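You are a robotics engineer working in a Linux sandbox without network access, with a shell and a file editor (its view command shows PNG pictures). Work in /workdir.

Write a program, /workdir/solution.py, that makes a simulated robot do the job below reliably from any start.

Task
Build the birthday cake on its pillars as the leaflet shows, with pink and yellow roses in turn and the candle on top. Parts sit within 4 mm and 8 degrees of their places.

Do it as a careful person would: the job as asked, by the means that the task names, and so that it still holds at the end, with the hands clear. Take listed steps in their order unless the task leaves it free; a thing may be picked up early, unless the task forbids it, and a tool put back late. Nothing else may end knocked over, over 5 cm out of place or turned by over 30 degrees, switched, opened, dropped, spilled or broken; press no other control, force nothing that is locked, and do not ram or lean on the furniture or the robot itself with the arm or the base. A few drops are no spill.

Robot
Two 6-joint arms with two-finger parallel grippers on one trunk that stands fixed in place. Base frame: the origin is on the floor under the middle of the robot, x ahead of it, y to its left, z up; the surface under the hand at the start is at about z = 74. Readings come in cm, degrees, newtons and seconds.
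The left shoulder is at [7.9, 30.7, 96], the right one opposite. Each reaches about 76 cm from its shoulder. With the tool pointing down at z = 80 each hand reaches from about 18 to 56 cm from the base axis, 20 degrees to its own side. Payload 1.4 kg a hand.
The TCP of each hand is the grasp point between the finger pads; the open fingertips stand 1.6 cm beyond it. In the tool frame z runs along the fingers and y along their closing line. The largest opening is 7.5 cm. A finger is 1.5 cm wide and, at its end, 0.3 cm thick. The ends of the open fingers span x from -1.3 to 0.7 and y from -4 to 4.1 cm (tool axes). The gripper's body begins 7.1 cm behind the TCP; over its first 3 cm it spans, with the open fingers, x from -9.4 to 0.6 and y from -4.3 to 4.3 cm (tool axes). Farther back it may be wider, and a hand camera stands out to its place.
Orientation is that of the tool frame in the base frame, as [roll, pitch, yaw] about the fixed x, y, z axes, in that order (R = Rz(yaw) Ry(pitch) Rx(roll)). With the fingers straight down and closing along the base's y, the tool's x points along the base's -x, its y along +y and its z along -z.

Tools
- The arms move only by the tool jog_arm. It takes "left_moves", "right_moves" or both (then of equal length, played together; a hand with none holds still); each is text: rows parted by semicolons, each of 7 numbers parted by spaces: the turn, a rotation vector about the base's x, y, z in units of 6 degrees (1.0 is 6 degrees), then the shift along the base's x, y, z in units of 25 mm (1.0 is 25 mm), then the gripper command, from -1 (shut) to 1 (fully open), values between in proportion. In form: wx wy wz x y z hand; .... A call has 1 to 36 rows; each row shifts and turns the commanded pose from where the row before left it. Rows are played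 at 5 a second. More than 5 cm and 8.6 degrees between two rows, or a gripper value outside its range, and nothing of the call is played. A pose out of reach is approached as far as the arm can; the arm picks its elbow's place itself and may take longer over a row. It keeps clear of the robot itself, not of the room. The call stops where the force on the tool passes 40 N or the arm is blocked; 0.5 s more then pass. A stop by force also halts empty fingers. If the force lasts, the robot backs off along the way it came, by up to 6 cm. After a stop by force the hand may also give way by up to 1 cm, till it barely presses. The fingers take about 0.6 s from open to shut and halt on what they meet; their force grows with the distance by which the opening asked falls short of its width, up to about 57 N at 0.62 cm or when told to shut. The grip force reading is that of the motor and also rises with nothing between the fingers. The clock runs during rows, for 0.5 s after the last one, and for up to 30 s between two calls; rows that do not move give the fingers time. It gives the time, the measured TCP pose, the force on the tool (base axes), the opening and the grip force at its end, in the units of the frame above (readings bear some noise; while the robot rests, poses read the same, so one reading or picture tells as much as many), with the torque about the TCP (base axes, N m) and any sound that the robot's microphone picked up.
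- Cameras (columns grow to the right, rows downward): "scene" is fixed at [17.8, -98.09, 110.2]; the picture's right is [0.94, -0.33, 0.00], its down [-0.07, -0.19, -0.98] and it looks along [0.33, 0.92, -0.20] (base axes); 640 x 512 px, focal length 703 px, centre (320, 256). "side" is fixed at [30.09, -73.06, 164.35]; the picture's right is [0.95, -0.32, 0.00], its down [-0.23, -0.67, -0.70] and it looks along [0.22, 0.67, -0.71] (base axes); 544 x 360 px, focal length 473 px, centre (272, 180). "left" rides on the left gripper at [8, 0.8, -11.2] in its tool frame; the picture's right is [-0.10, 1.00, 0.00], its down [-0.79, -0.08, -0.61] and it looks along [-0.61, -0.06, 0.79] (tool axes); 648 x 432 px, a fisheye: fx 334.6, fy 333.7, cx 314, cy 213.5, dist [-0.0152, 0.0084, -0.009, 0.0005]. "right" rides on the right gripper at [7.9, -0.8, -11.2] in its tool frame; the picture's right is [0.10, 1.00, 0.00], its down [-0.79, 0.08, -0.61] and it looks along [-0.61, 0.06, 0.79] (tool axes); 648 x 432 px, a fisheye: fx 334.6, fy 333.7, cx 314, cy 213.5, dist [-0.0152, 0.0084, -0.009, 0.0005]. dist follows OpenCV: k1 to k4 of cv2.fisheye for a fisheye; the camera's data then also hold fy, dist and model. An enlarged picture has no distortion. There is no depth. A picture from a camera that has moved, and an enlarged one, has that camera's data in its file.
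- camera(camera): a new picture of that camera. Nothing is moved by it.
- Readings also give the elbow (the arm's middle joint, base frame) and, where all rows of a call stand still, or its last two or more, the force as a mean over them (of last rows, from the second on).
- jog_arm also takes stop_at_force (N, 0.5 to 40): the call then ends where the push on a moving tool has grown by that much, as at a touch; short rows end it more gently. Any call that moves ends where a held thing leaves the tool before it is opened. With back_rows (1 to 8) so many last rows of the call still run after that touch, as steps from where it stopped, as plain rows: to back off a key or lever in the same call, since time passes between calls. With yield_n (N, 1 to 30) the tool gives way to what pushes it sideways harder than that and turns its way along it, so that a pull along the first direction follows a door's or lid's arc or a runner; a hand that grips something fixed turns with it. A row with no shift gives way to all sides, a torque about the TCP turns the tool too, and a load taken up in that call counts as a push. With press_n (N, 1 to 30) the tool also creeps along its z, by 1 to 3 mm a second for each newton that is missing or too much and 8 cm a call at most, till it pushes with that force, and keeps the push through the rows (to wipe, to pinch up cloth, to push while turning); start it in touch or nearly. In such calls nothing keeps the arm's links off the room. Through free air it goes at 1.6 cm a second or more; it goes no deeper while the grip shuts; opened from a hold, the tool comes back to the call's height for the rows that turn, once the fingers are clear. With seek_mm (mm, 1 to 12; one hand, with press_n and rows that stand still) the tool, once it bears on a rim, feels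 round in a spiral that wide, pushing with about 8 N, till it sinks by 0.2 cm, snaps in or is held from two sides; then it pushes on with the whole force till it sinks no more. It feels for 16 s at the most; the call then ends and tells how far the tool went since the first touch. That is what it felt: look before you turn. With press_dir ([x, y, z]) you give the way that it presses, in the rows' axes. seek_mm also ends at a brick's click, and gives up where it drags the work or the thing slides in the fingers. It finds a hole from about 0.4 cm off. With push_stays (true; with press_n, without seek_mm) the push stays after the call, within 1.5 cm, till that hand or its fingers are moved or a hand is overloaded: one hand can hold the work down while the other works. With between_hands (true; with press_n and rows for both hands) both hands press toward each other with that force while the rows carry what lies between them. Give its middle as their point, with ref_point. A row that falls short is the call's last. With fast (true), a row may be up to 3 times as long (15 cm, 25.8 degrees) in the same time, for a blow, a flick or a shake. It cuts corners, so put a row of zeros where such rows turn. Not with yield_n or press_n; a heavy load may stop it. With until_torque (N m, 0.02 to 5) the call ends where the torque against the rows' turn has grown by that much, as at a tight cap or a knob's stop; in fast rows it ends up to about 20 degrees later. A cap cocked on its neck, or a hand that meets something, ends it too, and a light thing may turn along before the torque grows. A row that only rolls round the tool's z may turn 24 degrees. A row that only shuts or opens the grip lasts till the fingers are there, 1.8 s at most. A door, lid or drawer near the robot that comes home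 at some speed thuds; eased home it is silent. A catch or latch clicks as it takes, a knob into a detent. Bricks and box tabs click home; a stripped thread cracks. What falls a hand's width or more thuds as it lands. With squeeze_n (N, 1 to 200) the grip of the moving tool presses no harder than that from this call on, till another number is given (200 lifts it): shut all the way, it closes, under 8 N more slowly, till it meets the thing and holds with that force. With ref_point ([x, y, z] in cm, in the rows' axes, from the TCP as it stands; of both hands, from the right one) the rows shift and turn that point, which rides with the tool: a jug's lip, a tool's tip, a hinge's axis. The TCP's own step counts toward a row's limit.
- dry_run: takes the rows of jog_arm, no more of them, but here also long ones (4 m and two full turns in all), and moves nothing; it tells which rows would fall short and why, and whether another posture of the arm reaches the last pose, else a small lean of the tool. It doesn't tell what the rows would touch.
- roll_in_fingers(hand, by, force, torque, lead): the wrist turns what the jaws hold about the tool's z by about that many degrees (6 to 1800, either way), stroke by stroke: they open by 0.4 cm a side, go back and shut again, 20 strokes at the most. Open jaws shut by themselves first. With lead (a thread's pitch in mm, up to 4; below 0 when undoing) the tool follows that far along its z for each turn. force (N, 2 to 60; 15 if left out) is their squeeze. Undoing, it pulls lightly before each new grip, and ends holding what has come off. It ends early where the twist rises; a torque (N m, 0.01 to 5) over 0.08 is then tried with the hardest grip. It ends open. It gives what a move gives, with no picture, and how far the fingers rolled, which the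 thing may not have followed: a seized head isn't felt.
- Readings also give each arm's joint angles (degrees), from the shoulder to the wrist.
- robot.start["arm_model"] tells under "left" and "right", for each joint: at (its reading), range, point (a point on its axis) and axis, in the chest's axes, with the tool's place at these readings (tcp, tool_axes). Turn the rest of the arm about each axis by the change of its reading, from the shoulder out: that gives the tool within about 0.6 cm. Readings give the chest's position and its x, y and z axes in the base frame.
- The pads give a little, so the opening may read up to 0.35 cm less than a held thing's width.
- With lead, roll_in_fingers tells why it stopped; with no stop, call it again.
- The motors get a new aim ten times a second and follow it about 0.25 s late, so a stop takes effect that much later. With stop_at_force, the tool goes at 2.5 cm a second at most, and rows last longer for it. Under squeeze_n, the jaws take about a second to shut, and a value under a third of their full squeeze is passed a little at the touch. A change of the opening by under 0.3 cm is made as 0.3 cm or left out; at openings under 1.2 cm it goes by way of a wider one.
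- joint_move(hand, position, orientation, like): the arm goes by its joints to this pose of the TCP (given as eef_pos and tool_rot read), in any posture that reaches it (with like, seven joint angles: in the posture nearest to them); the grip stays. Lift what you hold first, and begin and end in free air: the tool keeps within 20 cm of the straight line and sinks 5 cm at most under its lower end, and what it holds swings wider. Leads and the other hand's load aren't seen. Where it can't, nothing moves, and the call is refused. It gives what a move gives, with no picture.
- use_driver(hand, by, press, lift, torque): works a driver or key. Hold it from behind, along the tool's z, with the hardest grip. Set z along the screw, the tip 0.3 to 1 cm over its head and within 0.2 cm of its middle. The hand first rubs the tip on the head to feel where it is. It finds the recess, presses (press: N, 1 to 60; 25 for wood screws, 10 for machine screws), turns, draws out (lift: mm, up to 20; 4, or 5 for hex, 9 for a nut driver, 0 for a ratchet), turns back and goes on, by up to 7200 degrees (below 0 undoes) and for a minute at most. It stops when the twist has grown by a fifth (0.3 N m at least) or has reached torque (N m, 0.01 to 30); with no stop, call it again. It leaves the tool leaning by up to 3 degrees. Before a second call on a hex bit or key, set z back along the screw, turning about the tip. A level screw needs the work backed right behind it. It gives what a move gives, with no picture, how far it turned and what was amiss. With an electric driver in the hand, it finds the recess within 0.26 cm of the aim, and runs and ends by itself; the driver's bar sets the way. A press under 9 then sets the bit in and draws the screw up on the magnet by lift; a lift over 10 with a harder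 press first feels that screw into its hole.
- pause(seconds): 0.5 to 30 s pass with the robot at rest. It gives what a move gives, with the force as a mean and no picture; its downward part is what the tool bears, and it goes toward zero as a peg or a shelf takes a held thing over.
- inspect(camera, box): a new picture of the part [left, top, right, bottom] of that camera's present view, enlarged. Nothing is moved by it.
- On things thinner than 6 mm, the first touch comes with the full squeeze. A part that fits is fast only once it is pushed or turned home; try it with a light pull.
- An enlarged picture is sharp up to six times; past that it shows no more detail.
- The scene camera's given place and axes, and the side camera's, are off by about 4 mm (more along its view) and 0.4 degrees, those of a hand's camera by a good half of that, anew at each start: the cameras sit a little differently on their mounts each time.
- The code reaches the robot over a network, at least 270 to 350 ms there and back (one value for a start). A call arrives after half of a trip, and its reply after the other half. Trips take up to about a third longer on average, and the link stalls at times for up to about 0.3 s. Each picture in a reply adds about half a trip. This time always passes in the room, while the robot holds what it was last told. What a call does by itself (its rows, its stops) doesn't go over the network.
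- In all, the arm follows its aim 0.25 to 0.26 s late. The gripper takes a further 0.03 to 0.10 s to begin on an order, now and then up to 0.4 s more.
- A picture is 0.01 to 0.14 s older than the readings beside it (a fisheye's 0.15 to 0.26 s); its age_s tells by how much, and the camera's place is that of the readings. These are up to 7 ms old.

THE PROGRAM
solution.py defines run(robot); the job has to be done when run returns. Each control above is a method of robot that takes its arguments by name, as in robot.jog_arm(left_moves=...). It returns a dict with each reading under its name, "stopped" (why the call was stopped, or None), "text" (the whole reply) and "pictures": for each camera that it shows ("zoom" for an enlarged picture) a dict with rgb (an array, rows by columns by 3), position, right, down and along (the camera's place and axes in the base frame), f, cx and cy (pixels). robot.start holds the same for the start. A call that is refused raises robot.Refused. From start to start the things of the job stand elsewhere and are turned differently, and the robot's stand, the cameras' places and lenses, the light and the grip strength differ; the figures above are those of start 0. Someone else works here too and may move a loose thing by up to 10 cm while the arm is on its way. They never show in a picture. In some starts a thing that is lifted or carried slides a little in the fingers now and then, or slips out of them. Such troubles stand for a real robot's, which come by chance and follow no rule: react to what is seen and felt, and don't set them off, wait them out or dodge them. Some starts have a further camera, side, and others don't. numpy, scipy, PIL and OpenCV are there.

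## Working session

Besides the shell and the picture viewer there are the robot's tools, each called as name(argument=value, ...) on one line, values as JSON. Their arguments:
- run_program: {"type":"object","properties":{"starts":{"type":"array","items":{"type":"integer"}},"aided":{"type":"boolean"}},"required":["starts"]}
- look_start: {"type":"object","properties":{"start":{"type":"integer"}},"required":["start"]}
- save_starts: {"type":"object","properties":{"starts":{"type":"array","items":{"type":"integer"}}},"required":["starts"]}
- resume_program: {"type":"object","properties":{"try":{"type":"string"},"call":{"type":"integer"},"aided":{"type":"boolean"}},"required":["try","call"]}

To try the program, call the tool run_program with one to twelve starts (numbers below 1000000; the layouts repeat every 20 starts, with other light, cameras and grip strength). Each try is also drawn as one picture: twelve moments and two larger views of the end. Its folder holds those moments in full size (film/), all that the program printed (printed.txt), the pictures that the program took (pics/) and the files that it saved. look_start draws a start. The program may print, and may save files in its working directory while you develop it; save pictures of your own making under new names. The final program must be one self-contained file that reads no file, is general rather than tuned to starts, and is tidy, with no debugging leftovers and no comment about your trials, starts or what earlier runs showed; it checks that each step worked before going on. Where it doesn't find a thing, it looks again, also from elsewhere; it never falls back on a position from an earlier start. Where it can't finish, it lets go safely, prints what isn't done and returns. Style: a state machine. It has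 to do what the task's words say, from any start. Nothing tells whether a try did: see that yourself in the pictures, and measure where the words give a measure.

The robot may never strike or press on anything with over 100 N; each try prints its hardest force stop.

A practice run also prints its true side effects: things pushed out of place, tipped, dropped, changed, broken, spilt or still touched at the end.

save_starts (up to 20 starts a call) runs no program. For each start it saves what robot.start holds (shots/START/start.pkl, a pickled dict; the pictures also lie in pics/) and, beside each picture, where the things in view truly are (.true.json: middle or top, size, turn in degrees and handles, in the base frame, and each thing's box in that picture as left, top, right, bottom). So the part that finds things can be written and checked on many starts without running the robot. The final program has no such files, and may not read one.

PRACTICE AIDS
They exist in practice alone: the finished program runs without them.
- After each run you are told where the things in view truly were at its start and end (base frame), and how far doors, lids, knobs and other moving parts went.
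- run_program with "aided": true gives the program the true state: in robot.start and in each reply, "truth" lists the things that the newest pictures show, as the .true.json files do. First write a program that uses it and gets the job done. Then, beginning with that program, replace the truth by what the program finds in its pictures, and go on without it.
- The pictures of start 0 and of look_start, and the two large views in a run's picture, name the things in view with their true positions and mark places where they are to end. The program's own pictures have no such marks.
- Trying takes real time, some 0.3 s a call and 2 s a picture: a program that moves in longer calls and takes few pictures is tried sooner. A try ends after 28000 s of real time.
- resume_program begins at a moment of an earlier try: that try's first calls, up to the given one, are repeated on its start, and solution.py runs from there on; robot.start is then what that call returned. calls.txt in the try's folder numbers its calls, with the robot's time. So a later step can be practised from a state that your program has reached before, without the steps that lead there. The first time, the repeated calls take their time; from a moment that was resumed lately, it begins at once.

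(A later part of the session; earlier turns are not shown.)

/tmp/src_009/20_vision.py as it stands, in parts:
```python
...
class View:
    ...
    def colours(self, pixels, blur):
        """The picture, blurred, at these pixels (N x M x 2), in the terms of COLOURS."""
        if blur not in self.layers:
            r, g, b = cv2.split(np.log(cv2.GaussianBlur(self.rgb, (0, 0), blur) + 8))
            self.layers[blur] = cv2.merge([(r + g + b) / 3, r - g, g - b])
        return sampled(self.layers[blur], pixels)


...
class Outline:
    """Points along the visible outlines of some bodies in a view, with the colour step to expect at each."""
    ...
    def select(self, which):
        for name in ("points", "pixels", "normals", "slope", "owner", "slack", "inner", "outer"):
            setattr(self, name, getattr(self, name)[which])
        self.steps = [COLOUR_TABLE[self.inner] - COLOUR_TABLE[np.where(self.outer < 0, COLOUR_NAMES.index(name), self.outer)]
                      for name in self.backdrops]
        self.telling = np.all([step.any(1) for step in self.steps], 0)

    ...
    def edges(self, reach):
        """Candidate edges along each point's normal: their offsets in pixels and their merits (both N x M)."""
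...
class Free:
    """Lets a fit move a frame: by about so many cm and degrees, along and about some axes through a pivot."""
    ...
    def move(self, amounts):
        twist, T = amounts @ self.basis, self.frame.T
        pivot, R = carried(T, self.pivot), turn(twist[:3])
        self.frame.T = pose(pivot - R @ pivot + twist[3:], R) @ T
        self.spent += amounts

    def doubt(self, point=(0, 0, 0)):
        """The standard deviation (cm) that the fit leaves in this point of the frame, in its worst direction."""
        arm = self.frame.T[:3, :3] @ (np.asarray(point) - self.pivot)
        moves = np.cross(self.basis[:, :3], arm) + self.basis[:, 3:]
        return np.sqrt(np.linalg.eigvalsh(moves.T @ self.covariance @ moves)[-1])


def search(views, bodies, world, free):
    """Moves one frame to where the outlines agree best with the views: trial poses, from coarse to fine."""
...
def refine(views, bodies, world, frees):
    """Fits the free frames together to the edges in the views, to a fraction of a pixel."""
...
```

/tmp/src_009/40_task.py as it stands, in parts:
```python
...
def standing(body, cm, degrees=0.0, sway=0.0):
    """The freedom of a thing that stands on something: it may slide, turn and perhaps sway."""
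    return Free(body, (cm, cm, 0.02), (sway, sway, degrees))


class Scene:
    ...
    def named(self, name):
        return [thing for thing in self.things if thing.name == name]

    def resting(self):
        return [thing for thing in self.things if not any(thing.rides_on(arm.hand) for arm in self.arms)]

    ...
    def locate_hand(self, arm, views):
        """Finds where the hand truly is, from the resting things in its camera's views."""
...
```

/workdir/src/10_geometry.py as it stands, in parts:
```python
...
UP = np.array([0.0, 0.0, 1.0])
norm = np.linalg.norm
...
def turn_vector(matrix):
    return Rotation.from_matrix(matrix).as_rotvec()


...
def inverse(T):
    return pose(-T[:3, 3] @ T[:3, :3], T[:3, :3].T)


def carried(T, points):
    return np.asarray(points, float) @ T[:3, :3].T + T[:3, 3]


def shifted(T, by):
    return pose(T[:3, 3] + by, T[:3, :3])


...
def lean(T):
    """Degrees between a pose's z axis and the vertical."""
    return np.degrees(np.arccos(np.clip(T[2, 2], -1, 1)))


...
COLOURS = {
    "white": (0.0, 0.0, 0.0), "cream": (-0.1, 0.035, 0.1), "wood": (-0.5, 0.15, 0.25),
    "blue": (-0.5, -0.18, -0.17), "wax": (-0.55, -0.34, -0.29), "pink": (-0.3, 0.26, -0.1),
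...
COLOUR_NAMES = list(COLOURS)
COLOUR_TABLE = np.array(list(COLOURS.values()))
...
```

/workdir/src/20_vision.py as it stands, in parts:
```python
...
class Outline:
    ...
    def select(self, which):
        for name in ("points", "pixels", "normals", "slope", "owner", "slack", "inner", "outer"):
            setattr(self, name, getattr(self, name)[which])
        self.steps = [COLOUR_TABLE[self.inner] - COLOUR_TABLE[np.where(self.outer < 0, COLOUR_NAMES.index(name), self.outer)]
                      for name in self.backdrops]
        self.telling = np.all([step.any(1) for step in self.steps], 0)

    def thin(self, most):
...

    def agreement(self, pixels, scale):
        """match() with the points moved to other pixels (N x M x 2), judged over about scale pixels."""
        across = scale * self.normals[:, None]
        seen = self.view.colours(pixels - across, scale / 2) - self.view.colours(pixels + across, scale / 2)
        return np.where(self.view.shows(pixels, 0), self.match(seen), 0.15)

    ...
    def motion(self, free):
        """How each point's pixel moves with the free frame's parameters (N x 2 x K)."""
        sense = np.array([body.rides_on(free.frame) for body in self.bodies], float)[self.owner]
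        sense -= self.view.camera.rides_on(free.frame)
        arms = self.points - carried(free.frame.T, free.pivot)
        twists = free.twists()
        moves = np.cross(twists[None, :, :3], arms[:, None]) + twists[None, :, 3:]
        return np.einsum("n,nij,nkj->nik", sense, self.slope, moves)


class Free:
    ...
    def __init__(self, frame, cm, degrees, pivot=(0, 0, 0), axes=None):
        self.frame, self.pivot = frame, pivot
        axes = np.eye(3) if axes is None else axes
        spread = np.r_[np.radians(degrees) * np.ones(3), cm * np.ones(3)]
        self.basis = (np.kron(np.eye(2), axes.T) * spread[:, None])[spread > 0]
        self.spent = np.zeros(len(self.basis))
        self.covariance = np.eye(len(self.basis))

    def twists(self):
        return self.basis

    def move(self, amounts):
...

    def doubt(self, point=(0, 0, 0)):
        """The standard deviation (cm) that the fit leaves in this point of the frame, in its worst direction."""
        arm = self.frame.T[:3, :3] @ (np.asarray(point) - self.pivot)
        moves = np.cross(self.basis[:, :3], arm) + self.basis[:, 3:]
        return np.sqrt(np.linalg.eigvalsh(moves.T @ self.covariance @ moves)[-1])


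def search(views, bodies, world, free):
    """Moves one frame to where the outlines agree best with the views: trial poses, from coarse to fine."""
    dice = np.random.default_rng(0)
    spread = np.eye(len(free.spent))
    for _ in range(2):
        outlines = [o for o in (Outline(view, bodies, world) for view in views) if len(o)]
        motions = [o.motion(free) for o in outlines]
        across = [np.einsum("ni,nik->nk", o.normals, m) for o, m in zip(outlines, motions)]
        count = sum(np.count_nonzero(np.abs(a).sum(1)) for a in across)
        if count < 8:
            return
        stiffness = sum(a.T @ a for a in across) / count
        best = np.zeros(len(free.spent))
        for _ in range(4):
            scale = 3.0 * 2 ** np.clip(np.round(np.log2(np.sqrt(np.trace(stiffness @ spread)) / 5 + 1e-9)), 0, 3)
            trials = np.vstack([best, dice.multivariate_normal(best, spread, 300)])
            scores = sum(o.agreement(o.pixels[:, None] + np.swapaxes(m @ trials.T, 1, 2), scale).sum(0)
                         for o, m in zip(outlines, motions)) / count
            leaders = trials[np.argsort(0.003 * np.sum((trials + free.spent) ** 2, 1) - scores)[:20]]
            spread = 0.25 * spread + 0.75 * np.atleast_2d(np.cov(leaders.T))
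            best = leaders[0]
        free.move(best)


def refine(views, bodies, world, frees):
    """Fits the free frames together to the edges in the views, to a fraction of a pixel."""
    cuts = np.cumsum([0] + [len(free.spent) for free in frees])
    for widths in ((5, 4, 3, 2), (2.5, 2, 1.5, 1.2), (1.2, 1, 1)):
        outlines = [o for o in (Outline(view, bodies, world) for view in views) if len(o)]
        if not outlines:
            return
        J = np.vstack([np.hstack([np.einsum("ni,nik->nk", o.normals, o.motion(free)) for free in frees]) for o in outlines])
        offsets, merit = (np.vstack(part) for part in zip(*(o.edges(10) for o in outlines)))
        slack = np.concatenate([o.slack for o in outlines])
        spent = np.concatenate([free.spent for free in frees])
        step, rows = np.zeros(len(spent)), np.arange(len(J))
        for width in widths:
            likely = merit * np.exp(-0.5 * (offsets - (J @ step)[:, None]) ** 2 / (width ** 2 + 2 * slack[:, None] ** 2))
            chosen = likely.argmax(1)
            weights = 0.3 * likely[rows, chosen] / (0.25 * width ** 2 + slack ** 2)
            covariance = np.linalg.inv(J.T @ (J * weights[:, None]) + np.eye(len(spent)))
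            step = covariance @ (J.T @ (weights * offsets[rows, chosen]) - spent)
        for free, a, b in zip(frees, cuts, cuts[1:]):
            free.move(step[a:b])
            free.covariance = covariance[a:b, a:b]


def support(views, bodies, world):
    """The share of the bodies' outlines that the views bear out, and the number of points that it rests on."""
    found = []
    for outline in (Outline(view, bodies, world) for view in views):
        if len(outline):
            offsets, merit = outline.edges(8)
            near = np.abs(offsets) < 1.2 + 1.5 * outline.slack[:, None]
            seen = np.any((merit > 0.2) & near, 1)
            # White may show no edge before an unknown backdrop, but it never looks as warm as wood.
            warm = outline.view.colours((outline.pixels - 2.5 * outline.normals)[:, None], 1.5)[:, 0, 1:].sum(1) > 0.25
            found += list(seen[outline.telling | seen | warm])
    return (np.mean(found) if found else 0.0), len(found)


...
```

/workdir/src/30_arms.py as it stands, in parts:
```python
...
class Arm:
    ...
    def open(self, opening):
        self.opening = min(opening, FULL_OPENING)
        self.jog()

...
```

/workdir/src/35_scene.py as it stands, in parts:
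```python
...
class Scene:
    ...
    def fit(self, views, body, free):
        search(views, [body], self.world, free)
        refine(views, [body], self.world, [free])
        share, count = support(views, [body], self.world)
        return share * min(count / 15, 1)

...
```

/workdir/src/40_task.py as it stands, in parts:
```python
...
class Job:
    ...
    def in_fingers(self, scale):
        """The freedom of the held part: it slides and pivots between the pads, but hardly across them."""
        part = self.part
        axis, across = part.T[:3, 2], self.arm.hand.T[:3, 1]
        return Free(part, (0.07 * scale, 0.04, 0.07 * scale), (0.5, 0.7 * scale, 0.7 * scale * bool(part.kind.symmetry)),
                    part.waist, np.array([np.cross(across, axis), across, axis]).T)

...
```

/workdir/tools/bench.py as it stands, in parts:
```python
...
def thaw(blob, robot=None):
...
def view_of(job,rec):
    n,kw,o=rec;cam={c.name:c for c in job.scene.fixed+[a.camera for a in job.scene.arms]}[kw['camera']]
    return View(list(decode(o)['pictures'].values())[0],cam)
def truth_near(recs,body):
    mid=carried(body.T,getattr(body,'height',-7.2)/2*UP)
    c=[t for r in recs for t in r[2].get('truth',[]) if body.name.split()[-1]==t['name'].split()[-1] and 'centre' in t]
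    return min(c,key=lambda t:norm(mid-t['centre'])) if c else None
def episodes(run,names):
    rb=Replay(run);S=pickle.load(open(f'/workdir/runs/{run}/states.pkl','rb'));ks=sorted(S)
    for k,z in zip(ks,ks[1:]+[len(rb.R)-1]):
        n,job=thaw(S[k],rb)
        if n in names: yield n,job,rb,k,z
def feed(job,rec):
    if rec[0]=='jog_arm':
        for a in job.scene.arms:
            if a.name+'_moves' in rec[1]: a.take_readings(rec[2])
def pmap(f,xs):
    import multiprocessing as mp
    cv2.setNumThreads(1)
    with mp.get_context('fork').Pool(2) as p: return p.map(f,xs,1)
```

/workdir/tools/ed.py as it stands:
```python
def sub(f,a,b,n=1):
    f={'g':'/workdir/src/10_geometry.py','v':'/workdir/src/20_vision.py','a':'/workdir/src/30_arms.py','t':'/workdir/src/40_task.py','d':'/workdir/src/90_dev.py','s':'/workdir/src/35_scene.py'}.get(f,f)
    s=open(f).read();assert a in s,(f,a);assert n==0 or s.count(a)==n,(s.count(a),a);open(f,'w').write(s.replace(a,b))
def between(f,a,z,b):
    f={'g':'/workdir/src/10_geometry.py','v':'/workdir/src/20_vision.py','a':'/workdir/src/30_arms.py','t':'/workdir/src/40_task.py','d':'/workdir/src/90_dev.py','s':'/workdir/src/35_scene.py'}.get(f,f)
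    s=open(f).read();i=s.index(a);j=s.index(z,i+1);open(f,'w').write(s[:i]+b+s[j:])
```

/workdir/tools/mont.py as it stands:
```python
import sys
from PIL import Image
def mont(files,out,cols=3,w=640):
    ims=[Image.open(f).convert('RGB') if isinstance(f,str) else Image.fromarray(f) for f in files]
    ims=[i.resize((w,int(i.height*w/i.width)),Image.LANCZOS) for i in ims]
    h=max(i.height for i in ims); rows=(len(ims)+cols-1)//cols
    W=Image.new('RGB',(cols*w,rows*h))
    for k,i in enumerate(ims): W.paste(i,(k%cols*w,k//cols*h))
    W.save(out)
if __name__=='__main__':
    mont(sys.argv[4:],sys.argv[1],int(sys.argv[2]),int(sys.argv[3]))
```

```bash
cd /workdir && cat > /tmp/st.py <<'E'
exec(open('/workdir/tools/bench.py').read())
def one(f):
    rows=[]
    for s in pickle.load(open(f,'rb')):
        n,job=thaw(s['blob']);scene=job.scene;views=[view_of(job,r) for r in s['recs']]
        job.part.local=job.gripped
        scene.fit(views[1:],job.part,job.in_fingers(1.5))
        for vi,v in enumerate(views):
            for tag,bodies in ((job.part.name.split()[-1],[job.part]),('placed',[b for b in scene.named('pillar') if b is not job.part])):
                o=Outline(v,bodies,scene.world)
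                if not len(o):continue
                o.select(o.inner==0)
                if not len(o):continue
                i=v.colours((o.pixels-3*o.normals)[:,None],1.5)[:,0];e=v.colours((o.pixels+3*o.normals)[:,None],1.5)[:,0]
                off,m=o.edges(8);seen=np.any((m>.2)&(np.abs(off)<1.2+1.5*o.slack[:,None]),1)
                rows+=[(tag,min(vi,1),COLOUR_NAMES[c] if c>=0 else 'unk',*(a-b),*a,k) for c,a,b,k in zip(o.outer,i,e,seen)]
    return rows
rows=sum(pmap(one,sorted(glob.glob('/tmp/bench/m_010*'))),[])
import collections
G=collections.defaultdict(list)
for r in rows:G[r[:3]].append(r[3:])
for k in sorted(G):
    a=np.array(G[k],float)
    if len(a)>150:print(k,len(a),'step',a[:,:3].mean(0),'sd',a[:,:3].std(0),'|b|>.08: %.2f'%np.mean(abs(a[:,0])>.08),'inner',a[:,4:6].mean(0),a[:,4:6].std(0),'seen %.2f'%a[:,6].mean())
E
export OMP_NUM_THREADS=1 OPENBLAS_NUM_THREADS=1; time python3 /tmp/st.py
```

```text
('candle', 0, 'unk') 367 step [-0.25 -0.01 -0.04] sd [0.29 0.06 0.1 ] |b|>.08: 0.81 inner [0.06 0.04] [0.05 0.04] seen 0.27
('candle', 1, 'cream') 174 step [-0.1   0.01 -0.06] sd [0.24 0.05 0.05] |b|>.08: 0.84 inner [0.11 0.06] [0.05 0.02] seen 0.54
('candle', 1, 'pink') 245 step [-0.17 -0.13  0.07] sd [0.18 0.05 0.02] |b|>.08: 0.85 inner [0.19 0.02] [0.05 0.02] seen 0.98
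('candle', 1, 'unk') 1326 step [ 0.02  0.   -0.03] sd [0.32 0.07 0.1 ] |b|>.08: 0.81 inner [0.06 0.05] [0.05 0.03] seen 0.25
('pillar', 0, 'cream') 2539 step [ 0.06 -0.   -0.05] sd [0.14 0.02 0.02] |b|>.08: 0.52 inner [0.07 0.11] [0.02 0.03] seen 0.79
('pillar', 0, 'hole') 194 step [ 0.77 -0.09 -0.16] sd [0.39 0.05 0.1 ] |b|>.08: 0.99 inner [0.06 0.11] [0.02 0.02] seen 0.96
('pillar', 0, 'unk') 3896 step [-0.35  0.    0.01] sd [0.77 0.04 0.05] |b|>.08: 0.83 inner [0.06 0.07] [0.03 0.03] seen 0.11
('pillar', 1, 'blue') 369 step [0.12 0.16 0.2 ] sd [0.15 0.06 0.06] |b|>.08: 0.66 inner [0.04 0.08] [0.04 0.05] seen 0.94
('pillar', 1, 'cream') 7690 step [-0.08 -0.   -0.04] sd [0.23 0.02 0.03] |b|>.08: 0.57 inner [0.07 0.12] [0.02 0.03] seen 0.72
('pillar', 1, 'hole') 781 step [ 0.67 -0.12 -0.24] sd [0.3  0.06 0.12] |b|>.08: 0.98 inner [0.06 0.13] [0.02 0.02] seen 0.94
('pillar', 1, 'pink') 397 step [-0.08 -0.19  0.15] sd [0.18 0.05 0.05] |b|>.08: 0.84 inner [0.09 0.11] [0.02 0.02] seen 0.98
('pillar', 1, 'unk') 9043 step [ 0.09 -0.04 -0.06] sd [0.34 0.07 0.1 ] |b|>.08: 0.74 inner [0.06 0.08] [0.02 0.03] seen 0.40
('pillar', 1, 'wood') 1338 step [ 0.31 -0.11 -0.15] sd [0.18 0.05 0.07] |b|>.08: 0.93 inner [0.07 0.1 ] [0.03 0.03] seen 0.91
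('placed', 0, 'blue') 742 step [0.14 0.14 0.15] sd [0.22 0.07 0.07] |b|>.08: 0.69 inner [0.04 0.05] [0.03 0.03] seen 0.92
('placed', 0, 'cream') 17177 step [-0.01 -0.01 -0.05] sd [0.21 0.03 0.04] |b|>.08: 0.65 inner [0.06 0.1 ] [0.03 0.04] seen 0.79
('placed', 0, 'hole') 356 step [ 0.15 -0.03 -0.09] sd [0.34 0.06 0.08] |b|>.08: 0.78 inner [0.07 0.09] [0.05 0.04] seen 0.54
('placed', 0, 'rose') 721 step [ 0.69 -0.31  0.11] sd [0.39 0.14 0.07] |b|>.08: 0.97 inner [0.06 0.07] [0.03 0.04] seen 0.90
('placed', 0, 'unk') 12769 step [-0.01 -0.04 -0.06] sd [0.34 0.07 0.11] |b|>.08: 0.81 inner [0.05 0.07] [0.03 0.03] seen 0.38
('placed', 0, 'wood') 629 step [ 0.16 -0.12 -0.19] sd [0.25 0.04 0.06] |b|>.08: 0.80 inner [0.07 0.09] [0.03 0.04] seen 0.94
('placed', 0, 'yellow') 273 step [ 0.82 -0.12 -0.45] sd [0.4  0.05 0.24] |b|>.08: 0.99 inner [0.07 0.08] [0.03 0.03] seen 0.92
('placed', 1, 'blue') 7206 step [0.13 0.15 0.18] sd [0.25 0.07 0.05] |b|>.08: 0.74 inner [0.04 0.07] [0.03 0.02] seen 0.94
('placed', 1, 'cream') 63960 step [-0.02 -0.01 -0.05] sd [0.22 0.02 0.03] |b|>.08: 0.69 inner [0.06 0.11] [0.03 0.03] seen 0.85
('placed', 1, 'hole') 4292 step [ 0.26 -0.02 -0.06] sd [0.2  0.04 0.05] |b|>.08: 0.90 inner [0.06 0.11] [0.03 0.03] seen 0.64
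('placed', 1, 'pink') 1224 step [ 0.04 -0.23  0.13] sd [0.26 0.05 0.04] |b|>.08: 0.69 inner [0.07 0.07] [0.03 0.03] seen 0.98
('placed', 1, 'rose') 2071 step [ 0.68 -0.34  0.12] sd [0.33 0.11 0.06] |b|>.08: 0.99 inner [0.06 0.08] [0.03 0.03] seen 0.97
('placed', 1, 'shade') 794 step [ 0.17 -0.   -0.  ] sd [0.31 0.02 0.02] |b|>.08: 0.84 inner [0.04 0.06] [0.03 0.02] seen 0.38
('placed', 1, 'unk') 27877 step [ 0.05 -0.06 -0.09] sd [0.32 0.08 0.12] |b|>.08: 0.80 inner [0.05 0.07] [0.03 0.03] seen 0.53
('placed', 1, 'wood') 5212 step [ 0.38 -0.12 -0.18] sd [0.26 0.04 0.06] |b|>.08: 0.91 inner [0.06 0.08] [0.03 0.03] seen 0.96
('placed', 1, 'yellow') 805 step [ 0.49 -0.13 -0.55] sd [0.41 0.05 0.23] |b|>.08: 0.90 inner [0.07 0.1 ] [0.04 0.04] seen 0.94
('plate', 0, 'blue') 170 step [0.45 0.08 0.11] sd [0.21 0.07 0.05] |b|>.08: 0.99 inner [0.02 0.03] [0.02 0.01] seen 0.86
('plate', 0, 'cream') 346 step [ 0.32 -0.01 -0.07] sd [0.1  0.02 0.02] |b|>.08: 1.00 inner [0.06 0.08] [0.02 0.02] seen 0.96
('plate', 0, 'rose') 161 step [ 0.6 -0.3  0.1] sd [0.18 0.14 0.06] |b|>.08: 1.00 inner [0.04 0.04] [0.02 0.01] seen 0.99
('plate', 0, 'unk') 1115 step [ 0.11 -0.05 -0.06] sd [0.29 0.07 0.1 ] |b|>.08: 0.73 inner [0.03 0.05] [0.02 0.02] seen 0.34
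('plate', 1, 'blue') 755 step [0.17 0.12 0.11] sd [0.24 0.08 0.09] |b|>.08: 0.54 inner [0.04 0.04] [0.03 0.02] seen 0.92
('plate', 1, 'cream') 692 step [ 0.15 -0.01 -0.07] sd [0.23 0.02 0.03] |b|>.08: 0.95 inner [0.06 0.08] [0.02 0.02] seen 0.97
('plate', 1, 'rose') 256 step [ 0.43 -0.25  0.09] sd [0.31 0.19 0.07] |b|>.08: 0.90 inner [0.06 0.04] [0.03 0.01] seen 0.98
('plate', 1, 'unk') 3327 step [ 0.16 -0.09 -0.13] sd [0.26 0.07 0.12] |b|>.08: 0.76 inner [0.04 0.06] [0.03 0.03] seen 0.63
('plate', 1, 'wood') 309 step [ 0.33 -0.13 -0.19] sd [0.18 0.05 0.08] |b|>.08: 0.88 inner [0.04 0.07] [0.03 0.03] seen 0.96
('rose', 0, 'cream') 844 step [ 0.03  0.01 -0.04] sd [0.19 0.02 0.03] |b|>.08: 0.65 inner [0.09 0.12] [0.04 0.04] seen 0.62
('rose', 1, 'blue') 647 step [-0.14  0.19  0.23] sd [0.21 0.06 0.04] |b|>.08: 0.78 inner [0.07 0.1 ] [0.04 0.04] seen 0.95
('rose', 1, 'cream') 2305 step [-0.13  0.   -0.03] sd [0.3  0.03 0.05] |b|>.08: 0.80 inner [0.08 0.13] [0.03 0.04] seen 0.48
('rose', 1, 'pink') 270 step [-0.33 -0.2   0.16] sd [0.18 0.06 0.04] |b|>.08: 0.86 inner [0.1  0.11] [0.03 0.03] seen 0.94
('rose', 1, 'unk') 360 step [-0.33 -0.    0.01] sd [0.25 0.06 0.1 ] |b|>.08: 0.93 inner [0.08 0.11] [0.03 0.04] seen 0.19
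('rose', 1, 'wood') 191 step [ 0.12 -0.06 -0.07] sd [0.15 0.07 0.1 ] |b|>.08: 0.73 inner [0.08 0.12] [0.03 0.02] seen 0.76
real	0m35.445s
user	1m8.104s
sys	0m0.482s
```

```bash
cd /workdir && cp -r src /tmp/src_010 && cat > /tmp/b1.py <<'E'
exec(open('/workdir/tools/bench.py').read())
tag=sys.argv[1]
if len(sys.argv)>2: exec(open(sys.argv[2]).read())
SC=(1,4,10)
def one(f):
    rows=[];rng=np.random.default_rng(1)
    for s in pickle.load(open(f,'rb')):
        n,job=thaw(s['blob']);scene=job.scene;views=[view_of(job,r) for r in s['recs']][1:];part=job.part
        if s['run']=='010_start3' and s['call']<40 or s['run']=='010_start6' and 216<s['call']<300: continue
        base=inverse(job.grasp) if part.name=='top tier' else job.gripped
        part.local=base;t=truth_near(s['recs'],part);tc=truth_near(s['recs'],scene.cake)
        woff=scene.cake.position-((53.2,.2,82) if s['run']=='010_start19' else (53.3,0,82))
        for p in (0,1):
            part.local=base
            if p:
                fr=job.in_fingers(1);a=np.zeros(len(fr.spent));a[1]=rng.uniform(3,9)*rng.choice([-1,1])/.7;a[-3]=rng.normal()*.15/.07;a[-1]=rng.uniform(0,.5)/.07;fr.move(a)
            start=part.local;res=[]
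            for sc in SC:
                part.local=start;fr=job.in_fingers(sc);scene.fit(views,part,fr)
                res.append((part.T,*support(views,[part],scene.world),fr.spent@fr.spent))
            rows.append(dict(run=s['run'],call=s['call'],idx=s['idx'],name=part.name.split()[-1],p=p,res=res,h=part.height,true=(np.array(t['centre'])+woff,t['tilt']) if t else None,start=job.arm.hand.T@start))
    return rows
pickle.dump(sum(pmap(one,sorted(glob.glob('/tmp/bench/m_010*'))),[]),open(f'/tmp/bench/r_{tag}.pkl','wb'))
E
cat > /tmp/e1.py <<'E'
exec(open('/workdir/tools/dev.py').read())
def ev(rows,rule,label,show=False):
    out=[]
    for name in ('pillar','rose','plate','tier','candle'):
        E=[[],[]];C=[]
        for r0,r1 in zip(rows[::2],rows[1::2]):
            if r0['name']!=name:continue
            ref=r0['res'][0][0]
            for r in (r0,r1):
                T=r['res'][rule(r['res'])][0];e=(norm((T-ref)[:2,3]),lean(inverse(ref)@T));E[r['p']].append(e)
                if show and not r['p'] and (e[0]>.12 or e[1]>3):print('   ',r['run'],r['call'],name,np.array(e),[np.round(x[1:],2).tolist() for x in r['res']],r['true'] and r['true'][1],lean(T).round(1))
            T=r0['res'][rule(r0['res'])][0]
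            if r0['true']:
                d=carried(T,r0['h']/2*UP)-r0['true'][0]
                if norm(d)<2:C.append((norm(d[:2]),abs(lean(T)-r0['true'][1])))
        E=np.array(E);C=np.array(C)
        out.append(f"{name} {len(C)} tru {C[:,0].mean():.3f} {C[:,1].mean():.2f} bad0 {np.sum((E[0,:,0]>.12)|(E[0,:,1]>3))} bad1 {np.sum(E[1,:,0]>.15)}/{np.sum(E[1,:,1]>3)}")
    print(label.ljust(10),' | '.join(out))
def rule(k,w,hs):
    return lambda R:int(np.argmax([w*n*(s-k*(1-s))-.5*sp-h for (T,s,n,sp),h in zip(R,hs)]))
for tag in sys.argv[1:]:
    rows=pickle.load(open(f'/tmp/bench/r_{tag}.pkl','rb'));print(tag,'true share pct',{n:np.percentile([r['res'][0][1] for r in rows[::2] if r['name']==n],[0,5,50]).round(2).tolist() for n in ('pillar','rose','plate','tier','candle')})
    for i in range(3):ev(rows,lambda R:i,f'only{i}')
    ev(rows,lambda R:int(np.argmax([r[1]-h for r,h in zip(R,(0,.06,.1))])),'old')
    ev(rows,rule(.7,.3,(0,4,8)),'llr',True)
    ev(rows,rule(.7,.3,(0,4,1e9)),'llr2')
E
cat > /tmp/v1.py <<'E'
COLOUR_TABLE[COLOUR_NAMES.index('cream')]=(-0.1,0.015,0.06)
def match(self, seen):
    best = 0
    for step in self.steps:
        dark = (self.inner >= COLOUR_NAMES.index("hole"))[:, None]
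        weights = np.where(dark, (1, 0.1, 0.1), (0.01, 1, 1))
        size = np.sum(weights * step ** 2, 1)[:, None]
        miss = np.einsum("nmc,nc->nm", (seen - step[:, None].astype(np.float32)) ** 2, weights.astype(np.float32))
        b = seen[..., 0] ** 2
        alike = 0.7 * (size < 0.01) * b / (b + 0.005) * np.exp(-np.sum((seen[..., 1:] - step[:, None, 1:]) ** 2, -1) / 0.03)
        best = np.maximum(best, np.maximum((size - miss) / (size + 0.002), alike))
    return best
Outline.match=match
def support(views, bodies, world):
    found = []
    for outline in (Outline(view, bodies, world) for view in views):
        if len(outline):
            offsets, merit = outline.edges(8)
            found += list(np.any((merit > 0.2) & (np.abs(offsets) < 1.2 + 1.5 * outline.slack[:, None]), 1))
    return (np.mean(found) if found else 0.0), len(found)
E
export OMP_NUM_THREADS=1 OPENBLAS_NUM_THREADS=1; time python3 /tmp/b1.py base; python3 /tmp/b1.py v1 /tmp/v1.py; python3 /tmp/e1.py base v1
```

```text
base true share pct {'pillar': [0.65, 0.74, 0.84], 'rose': [0.63, 0.76, 0.87], 'plate': [0.95, 0.96, 0.98], 'tier': [0.83, 0.84, 0.88], 'candle': [0.84, 0.87, 0.91]}
only0      pillar 94 tru 0.050 0.34 bad0 0 bad1 48/42 | rose 144 tru 0.050 0.41 bad0 0 bad1 110/133 | plate 24 tru 0.047 0.32 bad0 0 bad1 0/4 | tier 24 tru 0.061 0.45 bad0 0 bad1 13/8 | candle 24 tru 0.074 0.31 bad0 0 bad1 20/22
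only1      pillar 94 tru 0.051 0.33 bad0 0 bad1 0/0 | rose 144 tru 0.056 0.58 bad0 5 bad1 14/28 | plate 24 tru 0.047 0.31 bad0 0 bad1 0/0 | tier 24 tru 0.061 0.47 bad0 0 bad1 0/0 | candle 24 tru 0.074 0.34 bad0 0 bad1 0/0
only2      pillar 94 tru 0.055 0.35 bad0 1 bad1 0/0 | rose 144 tru 0.062 1.04 bad0 13 bad1 9/12 | plate 24 tru 0.047 0.31 bad0 0 bad1 0/0 | tier 24 tru 0.061 0.48 bad0 0 bad1 0/0 | candle 24 tru 0.074 0.34 bad0 0 bad1 0/0
old        pillar 94 tru 0.050 0.34 bad0 0 bad1 1/1 | rose 144 tru 0.054 0.46 bad0 4 bad1 31/54 | plate 24 tru 0.047 0.32 bad0 0 bad1 0/0 | tier 24 tru 0.061 0.45 bad0 0 bad1 4/0 | candle 24 tru 0.074 0.31 bad0 0 bad1 0/0
    010_start14 166 rose [0.15 0.72] [[0.9, 49.0, 7.07], [0.98, 49.0, 1.08], [0.94, 47.0, 0.71]] 1 0.3
    010_start14 197 rose [0.12 3.94] [[0.72, 94.0, 3.43], [0.81, 101.0, 3.44], [0.79, 96.0, 0.88]] 5 4.7
    010_start14 201 rose [0.14 3.62] [[0.63, 99.0, 2.57], [0.71, 101.0, 2.69], [0.71, 108.0, 0.83]] 4 3.0
llr        pillar 94 tru 0.050 0.34 bad0 0 bad1 0/0 | rose 144 tru 0.052 0.37 bad0 3 bad1 37/54 | plate 24 tru 0.047 0.32 bad0 0 bad1 0/0 | tier 24 tru 0.061 0.47 bad0 0 bad1 0/0 | candle 24 tru 0.074 0.31 bad0 0 bad1 0/0
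llr2       pillar 94 tru 0.050 0.34 bad0 0 bad1 0/0 | rose 144 tru 0.052 0.37 bad0 3 bad1 38/55 | plate 24 tru 0.047 0.32 bad0 0 bad1 0/0 | tier 24 tru 0.061 0.47 bad0 0 bad1 0/0 | candle 24 tru 0.074 0.31 bad0 0 bad1 0/0
v1 true share pct {'pillar': [0.82, 0.86, 0.94], 'rose': [0.76, 0.86, 0.93], 'plate': [0.93, 0.94, 0.96], 'tier': [0.83, 0.84, 0.88], 'candle': [0.81, 0.82, 0.91]}
only0      pillar 94 tru 0.051 0.32 bad0 0 bad1 51/44 | rose 144 tru 0.051 0.41 bad0 0 bad1 97/129 | plate 24 tru 0.046 0.32 bad0 0 bad1 1/7 | tier 24 tru 0.061 0.45 bad0 0 bad1 13/8 | candle 24 tru 0.074 0.32 bad0 0 bad1 16/21
only1      pillar 94 tru 0.052 0.32 bad0 0 bad1 0/0 | rose 144 tru 0.052 0.54 bad0 3 bad1 4/19 | plate 24 tru 0.047 0.31 bad0 0 bad1 0/0 | tier 24 tru 0.061 0.47 bad0 0 bad1 0/0 | candle 24 tru 0.075 0.34 bad0 0 bad1 0/0
only2      pillar 94 tru 0.052 0.31 bad0 0 bad1 0/0 | rose 144 tru 0.052 0.64 bad0 3 bad1 0/5 | plate 24 tru 0.047 0.31 bad0 0 bad1 0/0 | tier 24 tru 0.061 0.48 bad0 0 bad1 0/0 | candle 24 tru 0.075 0.34 bad0 0 bad1 0/0
old        pillar 94 tru 0.051 0.32 bad0 0 bad1 0/0 | rose 144 tru 0.051 0.40 bad0 1 bad1 14/29 | plate 24 tru 0.046 0.32 bad0 0 bad1 0/0 | tier 24 tru 0.061 0.45 bad0 0 bad1 4/0 | candle 24 tru 0.074 0.32 bad0 0 bad1 0/1
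    010_start14 201 rose [0.07 3.06] [[0.76, 97.0, 5.01], [0.9, 98.0, 3.0], [0.91, 104.0, 1.01]] 4 3.2
llr        pillar 94 tru 0.051 0.32 bad0 0 bad1 0/0 | rose 144 tru 0.051 0.41 bad0 1 bad1 22/38 | plate 24 tru 0.046 0.32 bad0 0 bad1 0/0 | tier 24 tru 0.061 0.47 bad0 0 bad1 0/0 | candle 24 tru 0.074 0.32 bad0 0 bad1 0/0
llr2       pillar 94 tru 0.051 0.32 bad0 0 bad1 0/0 | rose 144 tru 0.051 0.41 bad0 1 bad1 23/40 | plate 24 tru 0.046 0.32 bad0 0 bad1 0/0 | tier 24 tru 0.061 0.47 bad0 0 bad1 0/0 | candle 24 tru 0.074 0.32 bad0 0 bad1 0/0
real	2m6.156s
user	4m5.129s
sys	0m0.775s
```

```bash
cd /workdir && cat > /tmp/p.py <<'E'
exec(open('/workdir/tools/ed.py').read())
sub('g','"cream": (-0.1, 0.035, 0.1)','"cream": (-0.1, 0.015, 0.06)')
sub('v','''        self.telling = np.all([step.any(1) for step in self.steps], 0)
''','')
between('v','    def match(self','    def agreement','''    def match(self, seen):
        """How well the colour steps seen (N x M x 3) agree with those expected, from 0 to 1."""
        # Shading upsets brightness, so it counts only at holes, and either way where the hues are alike.
        dark = (self.inner >= COLOUR_NAMES.index("hole"))[:, None]
        weights = np.where(dark, (1, 0.1, 0.1), (0.01, 1, 1)).astype(np.float32)
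        contrast = seen[..., 0] ** 2 / (seen[..., 0] ** 2 + 0.005)
        best = 0
        for step in np.float32(self.steps):
            size = np.sum(weights * step ** 2, 1)[:, None]
            misses = (seen - step[:, None]) ** 2
            best = np.maximum(best, (size - np.einsum("nmc,nc->nm", misses, weights)) / (size + 0.002))
            best = np.maximum(best, 0.7 * contrast * (size < 0.01) * np.exp(-(misses[..., 1] + misses[..., 2]) / 0.03))
        return best

''')
between('v','            near = np.abs(offsets) < 1.2','    return (np.mean(found)','''            found += list(np.any((merit > 0.2) & (np.abs(offsets) < 1.2 + 1.5 * outline.slack[:, None]), 1))
''')
between('v','\n    def doubt(self','\n\ndef search','')
sub('v','''        self.covariance = np.eye(len(self.basis))

    def twists(self):
        return self.basis
''','')
sub('v','''        twists = free.twists()
        moves = np.cross(twists[None, :, :3], arms[:, None]) + twists[None, :, 3:]''','''        moves = np.cross(free.basis[None, :, :3], arms[:, None]) + free.basis[None, :, 3:]''')
sub('v','''            covariance = np.linalg.inv(J.T @ (J * weights[:, None]) + np.eye(len(spent)))
            step = covariance @ (J.T @ (weights * offsets[rows, chosen]) - spent)''','''            step = np.linalg.solve(J.T @ (J * weights[:, None]) + np.eye(len(spent)),
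                                   J.T @ (weights * offsets[rows, chosen]) - spent)''')
sub('v','''            free.covariance = covariance[a:b, a:b]
''','')
E
python3 /tmp/p.py; cat > /tmp/b2.py <<'E'
# hand localisation from a wrong guess, and presence / absence shares
exec(open('/workdir/tools/bench.py').read())
if len(sys.argv)>2: exec(open(sys.argv[2]).read())
def one(run):
    H=[];P=[];rng=np.random.default_rng(2)
    for n,job,rb,k,z in episodes(run,['approach','check','grip']):
        R=rb.R;scene=job.scene;idx=0;part=job.part;nm=part.name.split()[-1]
        if nm=='rose' and rng.random()<.6:continue
        for i in range(k+1,z+1):
            feed(job,R[i])
            if R[i][0]!='camera':continue
            views=[view_of(job,R[i])]+([view_of(job,R[i+1])] if n=='check' else [])
            for arm,v,w in zip((job.arm,job.watcher),views,'ow'):
                try:scene.locate_hand(arm,[v])
                except Trouble:pass
                ref=arm.hand.T;sr=support([v],scene.resting(),scene.world)
                Free(arm.hand,.4,2.5).move(rng.normal(size=6));g=arm.hand.T;res=[]
                for cm,dg in((.3,1),(.6,3),(1.2,5)):
                    arm.hand.T=g;fr=Free(arm.hand,cm,dg);search([v],scene.resting(),scene.world,fr);refine([v],scene.resting(),scene.world,[fr])
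                    D=inverse(ref)@arm.hand.T;res.append((norm(D[:3,3]),np.degrees(norm(turn_vector(D[:3,:3]))),support([v],scene.resting(),scene.world)[0]))
                    if res[-1][0]<.25 and res[-1][1]<1:break
                H.append((f'{n}{idx}{w}',nm,run,i,sr,res));arm.hand.T=ref
            T=part.T;sh=[]
            for d in (0,3,-3):
                part.T=shifted(T,(0,d*(2 if nm in('tier','plate') else 1),0))
                fr=Free(part,.1,1.5,part.waist) if n=='check' else standing(part,.08)
                sh.append((scene.fit(views,part,fr),norm(fr.spent)))
            part.T=T;P.append((f'{n}{idx}',nm,run,i,sh));idx+=1
    return H,P
r=pmap(one,[os.path.basename(d) for d in sorted(glob.glob('/workdir/runs/010_*'))])
pickle.dump(r,open(f'/tmp/bench/h_{sys.argv[1]}.pkl','wb'))
E
cat > /tmp/e2.py <<'E'
import pickle,sys,numpy as np,collections
np.set_printoptions(suppress=True,linewidth=200,precision=2)
r=pickle.load(open(f'/tmp/bench/h_{sys.argv[1]}.pkl','rb'));H=sum([x[0] for x in r],[]);P=sum([x[1] for x in r],[])
G=collections.defaultdict(list)
for h in H:G[h[0],h[1]=='pillar'].append(h)
for k,g in sorted(G.items()):
    wrong=[x[2] for h in g for x in h[5] if x[0]>.4 or x[1]>1.5]
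    print(k,len(g),'ref',np.percentile([h[4][0] for h in g],[0,5,50]),'n',int(np.median([h[4][1] for h in g])),'tries',np.bincount([len(h[5])+(h[5][-1][0]>.4 or h[5][-1][1]>1.5) for h in g],minlength=5)[1:],'wrong sup',np.sort(wrong)[-6:])
G=collections.defaultdict(list)
for p in P:G[p[:2]].append(p[4])
for k,g in sorted(G.items()):
    g=np.array(g);print(k,len(g),'true',np.sort(g[:,0,0])[:4],'spent',np.sort(g[:,0,1])[-3:],'absent',np.sort(g[:,1:,0].ravel())[-5:])
E
export OMP_NUM_THREADS=1 OPENBLAS_NUM_THREADS=1; time python3 /tmp/b2.py v1; python3 /tmp/e2.py v1
```

```text
('check0o', False) 60 ref [0.89 0.89 0.93] n 441 tries [60  0  0  0] wrong sup []
('check0o', True) 48 ref [0.88 0.89 0.93] n 529 tries [48  0  0  0] wrong sup []
('check0w', False) 60 ref [0.91 0.91 0.94] n 978 tries [60  0  0  0] wrong sup []
('check0w', True) 48 ref [0.91 0.93 0.95] n 855 tries [48  0  0  0] wrong sup []
('check0', 'candle') 12 true [0.97 0.98 0.98 0.98] spent [0.66 0.67 0.81] absent [0.1  0.11 0.11 0.11 0.12]
('check0', 'pillar') 48 true [0.85 0.85 0.87 0.88] spent [0.89 0.97 1.1 ] absent [0.27 0.28 0.29 0.29 0.3 ]
('check0', 'plate') 12 true [0.94 0.94 0.94 0.95] spent [0.59 0.69 0.7 ] absent [0.32 0.32 0.33 0.33 0.33]
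('check0', 'rose') 24 true [0.91 0.92 0.92 0.92] spent [0.9  0.92 0.93] absent [0.34 0.35 0.37 0.38 0.38]
('check0', 'tier') 12 true [0.97 0.99 0.99 0.99] spent [0.77 1.04 1.22] absent [0.14 0.17 0.19 0.19 0.22]
real	1m35.546s
user	3m7.348s
sys	0m0.806s
```

```bash
cd /workdir && sed -i "s/episodes(run,\['approach','check','grip'\]):/episodes(run,['choose']):\n        if job.choose().__name__!='approach':continue/" /tmp/b2.py && export OMP_NUM_THREADS=1 OPENBLAS_NUM_THREADS=1; time python3 /tmp/b2.py v1a; python3 /tmp/e2.py v1a
```

```text
('choose0o', False) 74 ref [0.82 0.91 0.94] n 559 tries [74  0  0  0] wrong sup []
('choose0o', True) 51 ref [0.63 0.81 0.95] n 174 tries [49  1  0  1] wrong sup [0.44 0.46 0.51 0.81]
('choose1o', False) 73 ref [0.88 0.9  0.94] n 555 tries [73  0  0  0] wrong sup []
('choose1o', True) 50 ref [0.75 0.87 0.93] n 269 tries [49  1  0  0] wrong sup [0.75]
('choose0', 'candle') 12 true [0.98 0.98 0.98 0.98] spent [0.26 0.29 0.33] absent [0.13 0.13 0.13 0.15 0.15]
('choose0', 'pillar') 51 true [0.25 0.48 0.52 0.53] spent [0.68 0.89 0.97] absent [0.37 0.38 0.38 0.38 0.48]
('choose0', 'plate') 12 true [0.92 0.94 0.95 0.96] spent [0.46 0.46 0.5 ] absent [0.05 0.06 0.07 0.08 0.1 ]
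('choose0', 'rose') 35 true [0.91 0.93 0.94 0.94] spent [0.86 0.86 1.  ] absent [0.03 0.04 0.04 0.05 0.06]
('choose0', 'tier') 15 true [0.   0.97 0.97 0.98] spent [0.5  0.55 0.63] absent [0.1  0.11 0.11 0.11 0.12]
('choose1', 'candle') 12 true [0.98 0.98 1.   1.  ] spent [0.35 0.35 0.42] absent [0.07 0.07 0.07 0.07 0.08]
('choose1', 'pillar') 50 true [0.28 0.51 0.81 0.83] spent [0.95 0.99 1.29] absent [0.37 0.39 0.43 0.44 0.48]
('choose1', 'plate') 12 true [0.94 0.96 0.96 0.96] spent [0.59 0.6  0.63] absent [0.09 0.09 0.09 0.09 0.09]
('choose1', 'rose') 35 true [0.92 0.92 0.92 0.93] spent [1.01 1.05 1.14] absent [0.03 0.03 0.03 0.03 0.03]
('choose1', 'tier') 14 true [0.96 0.99 0.99 0.99] spent [0.78 0.79 0.85] absent [0.08 0.09 0.1  0.12 0.13]
real	2m44.399s
user	5m22.272s
sys	0m0.974s
```

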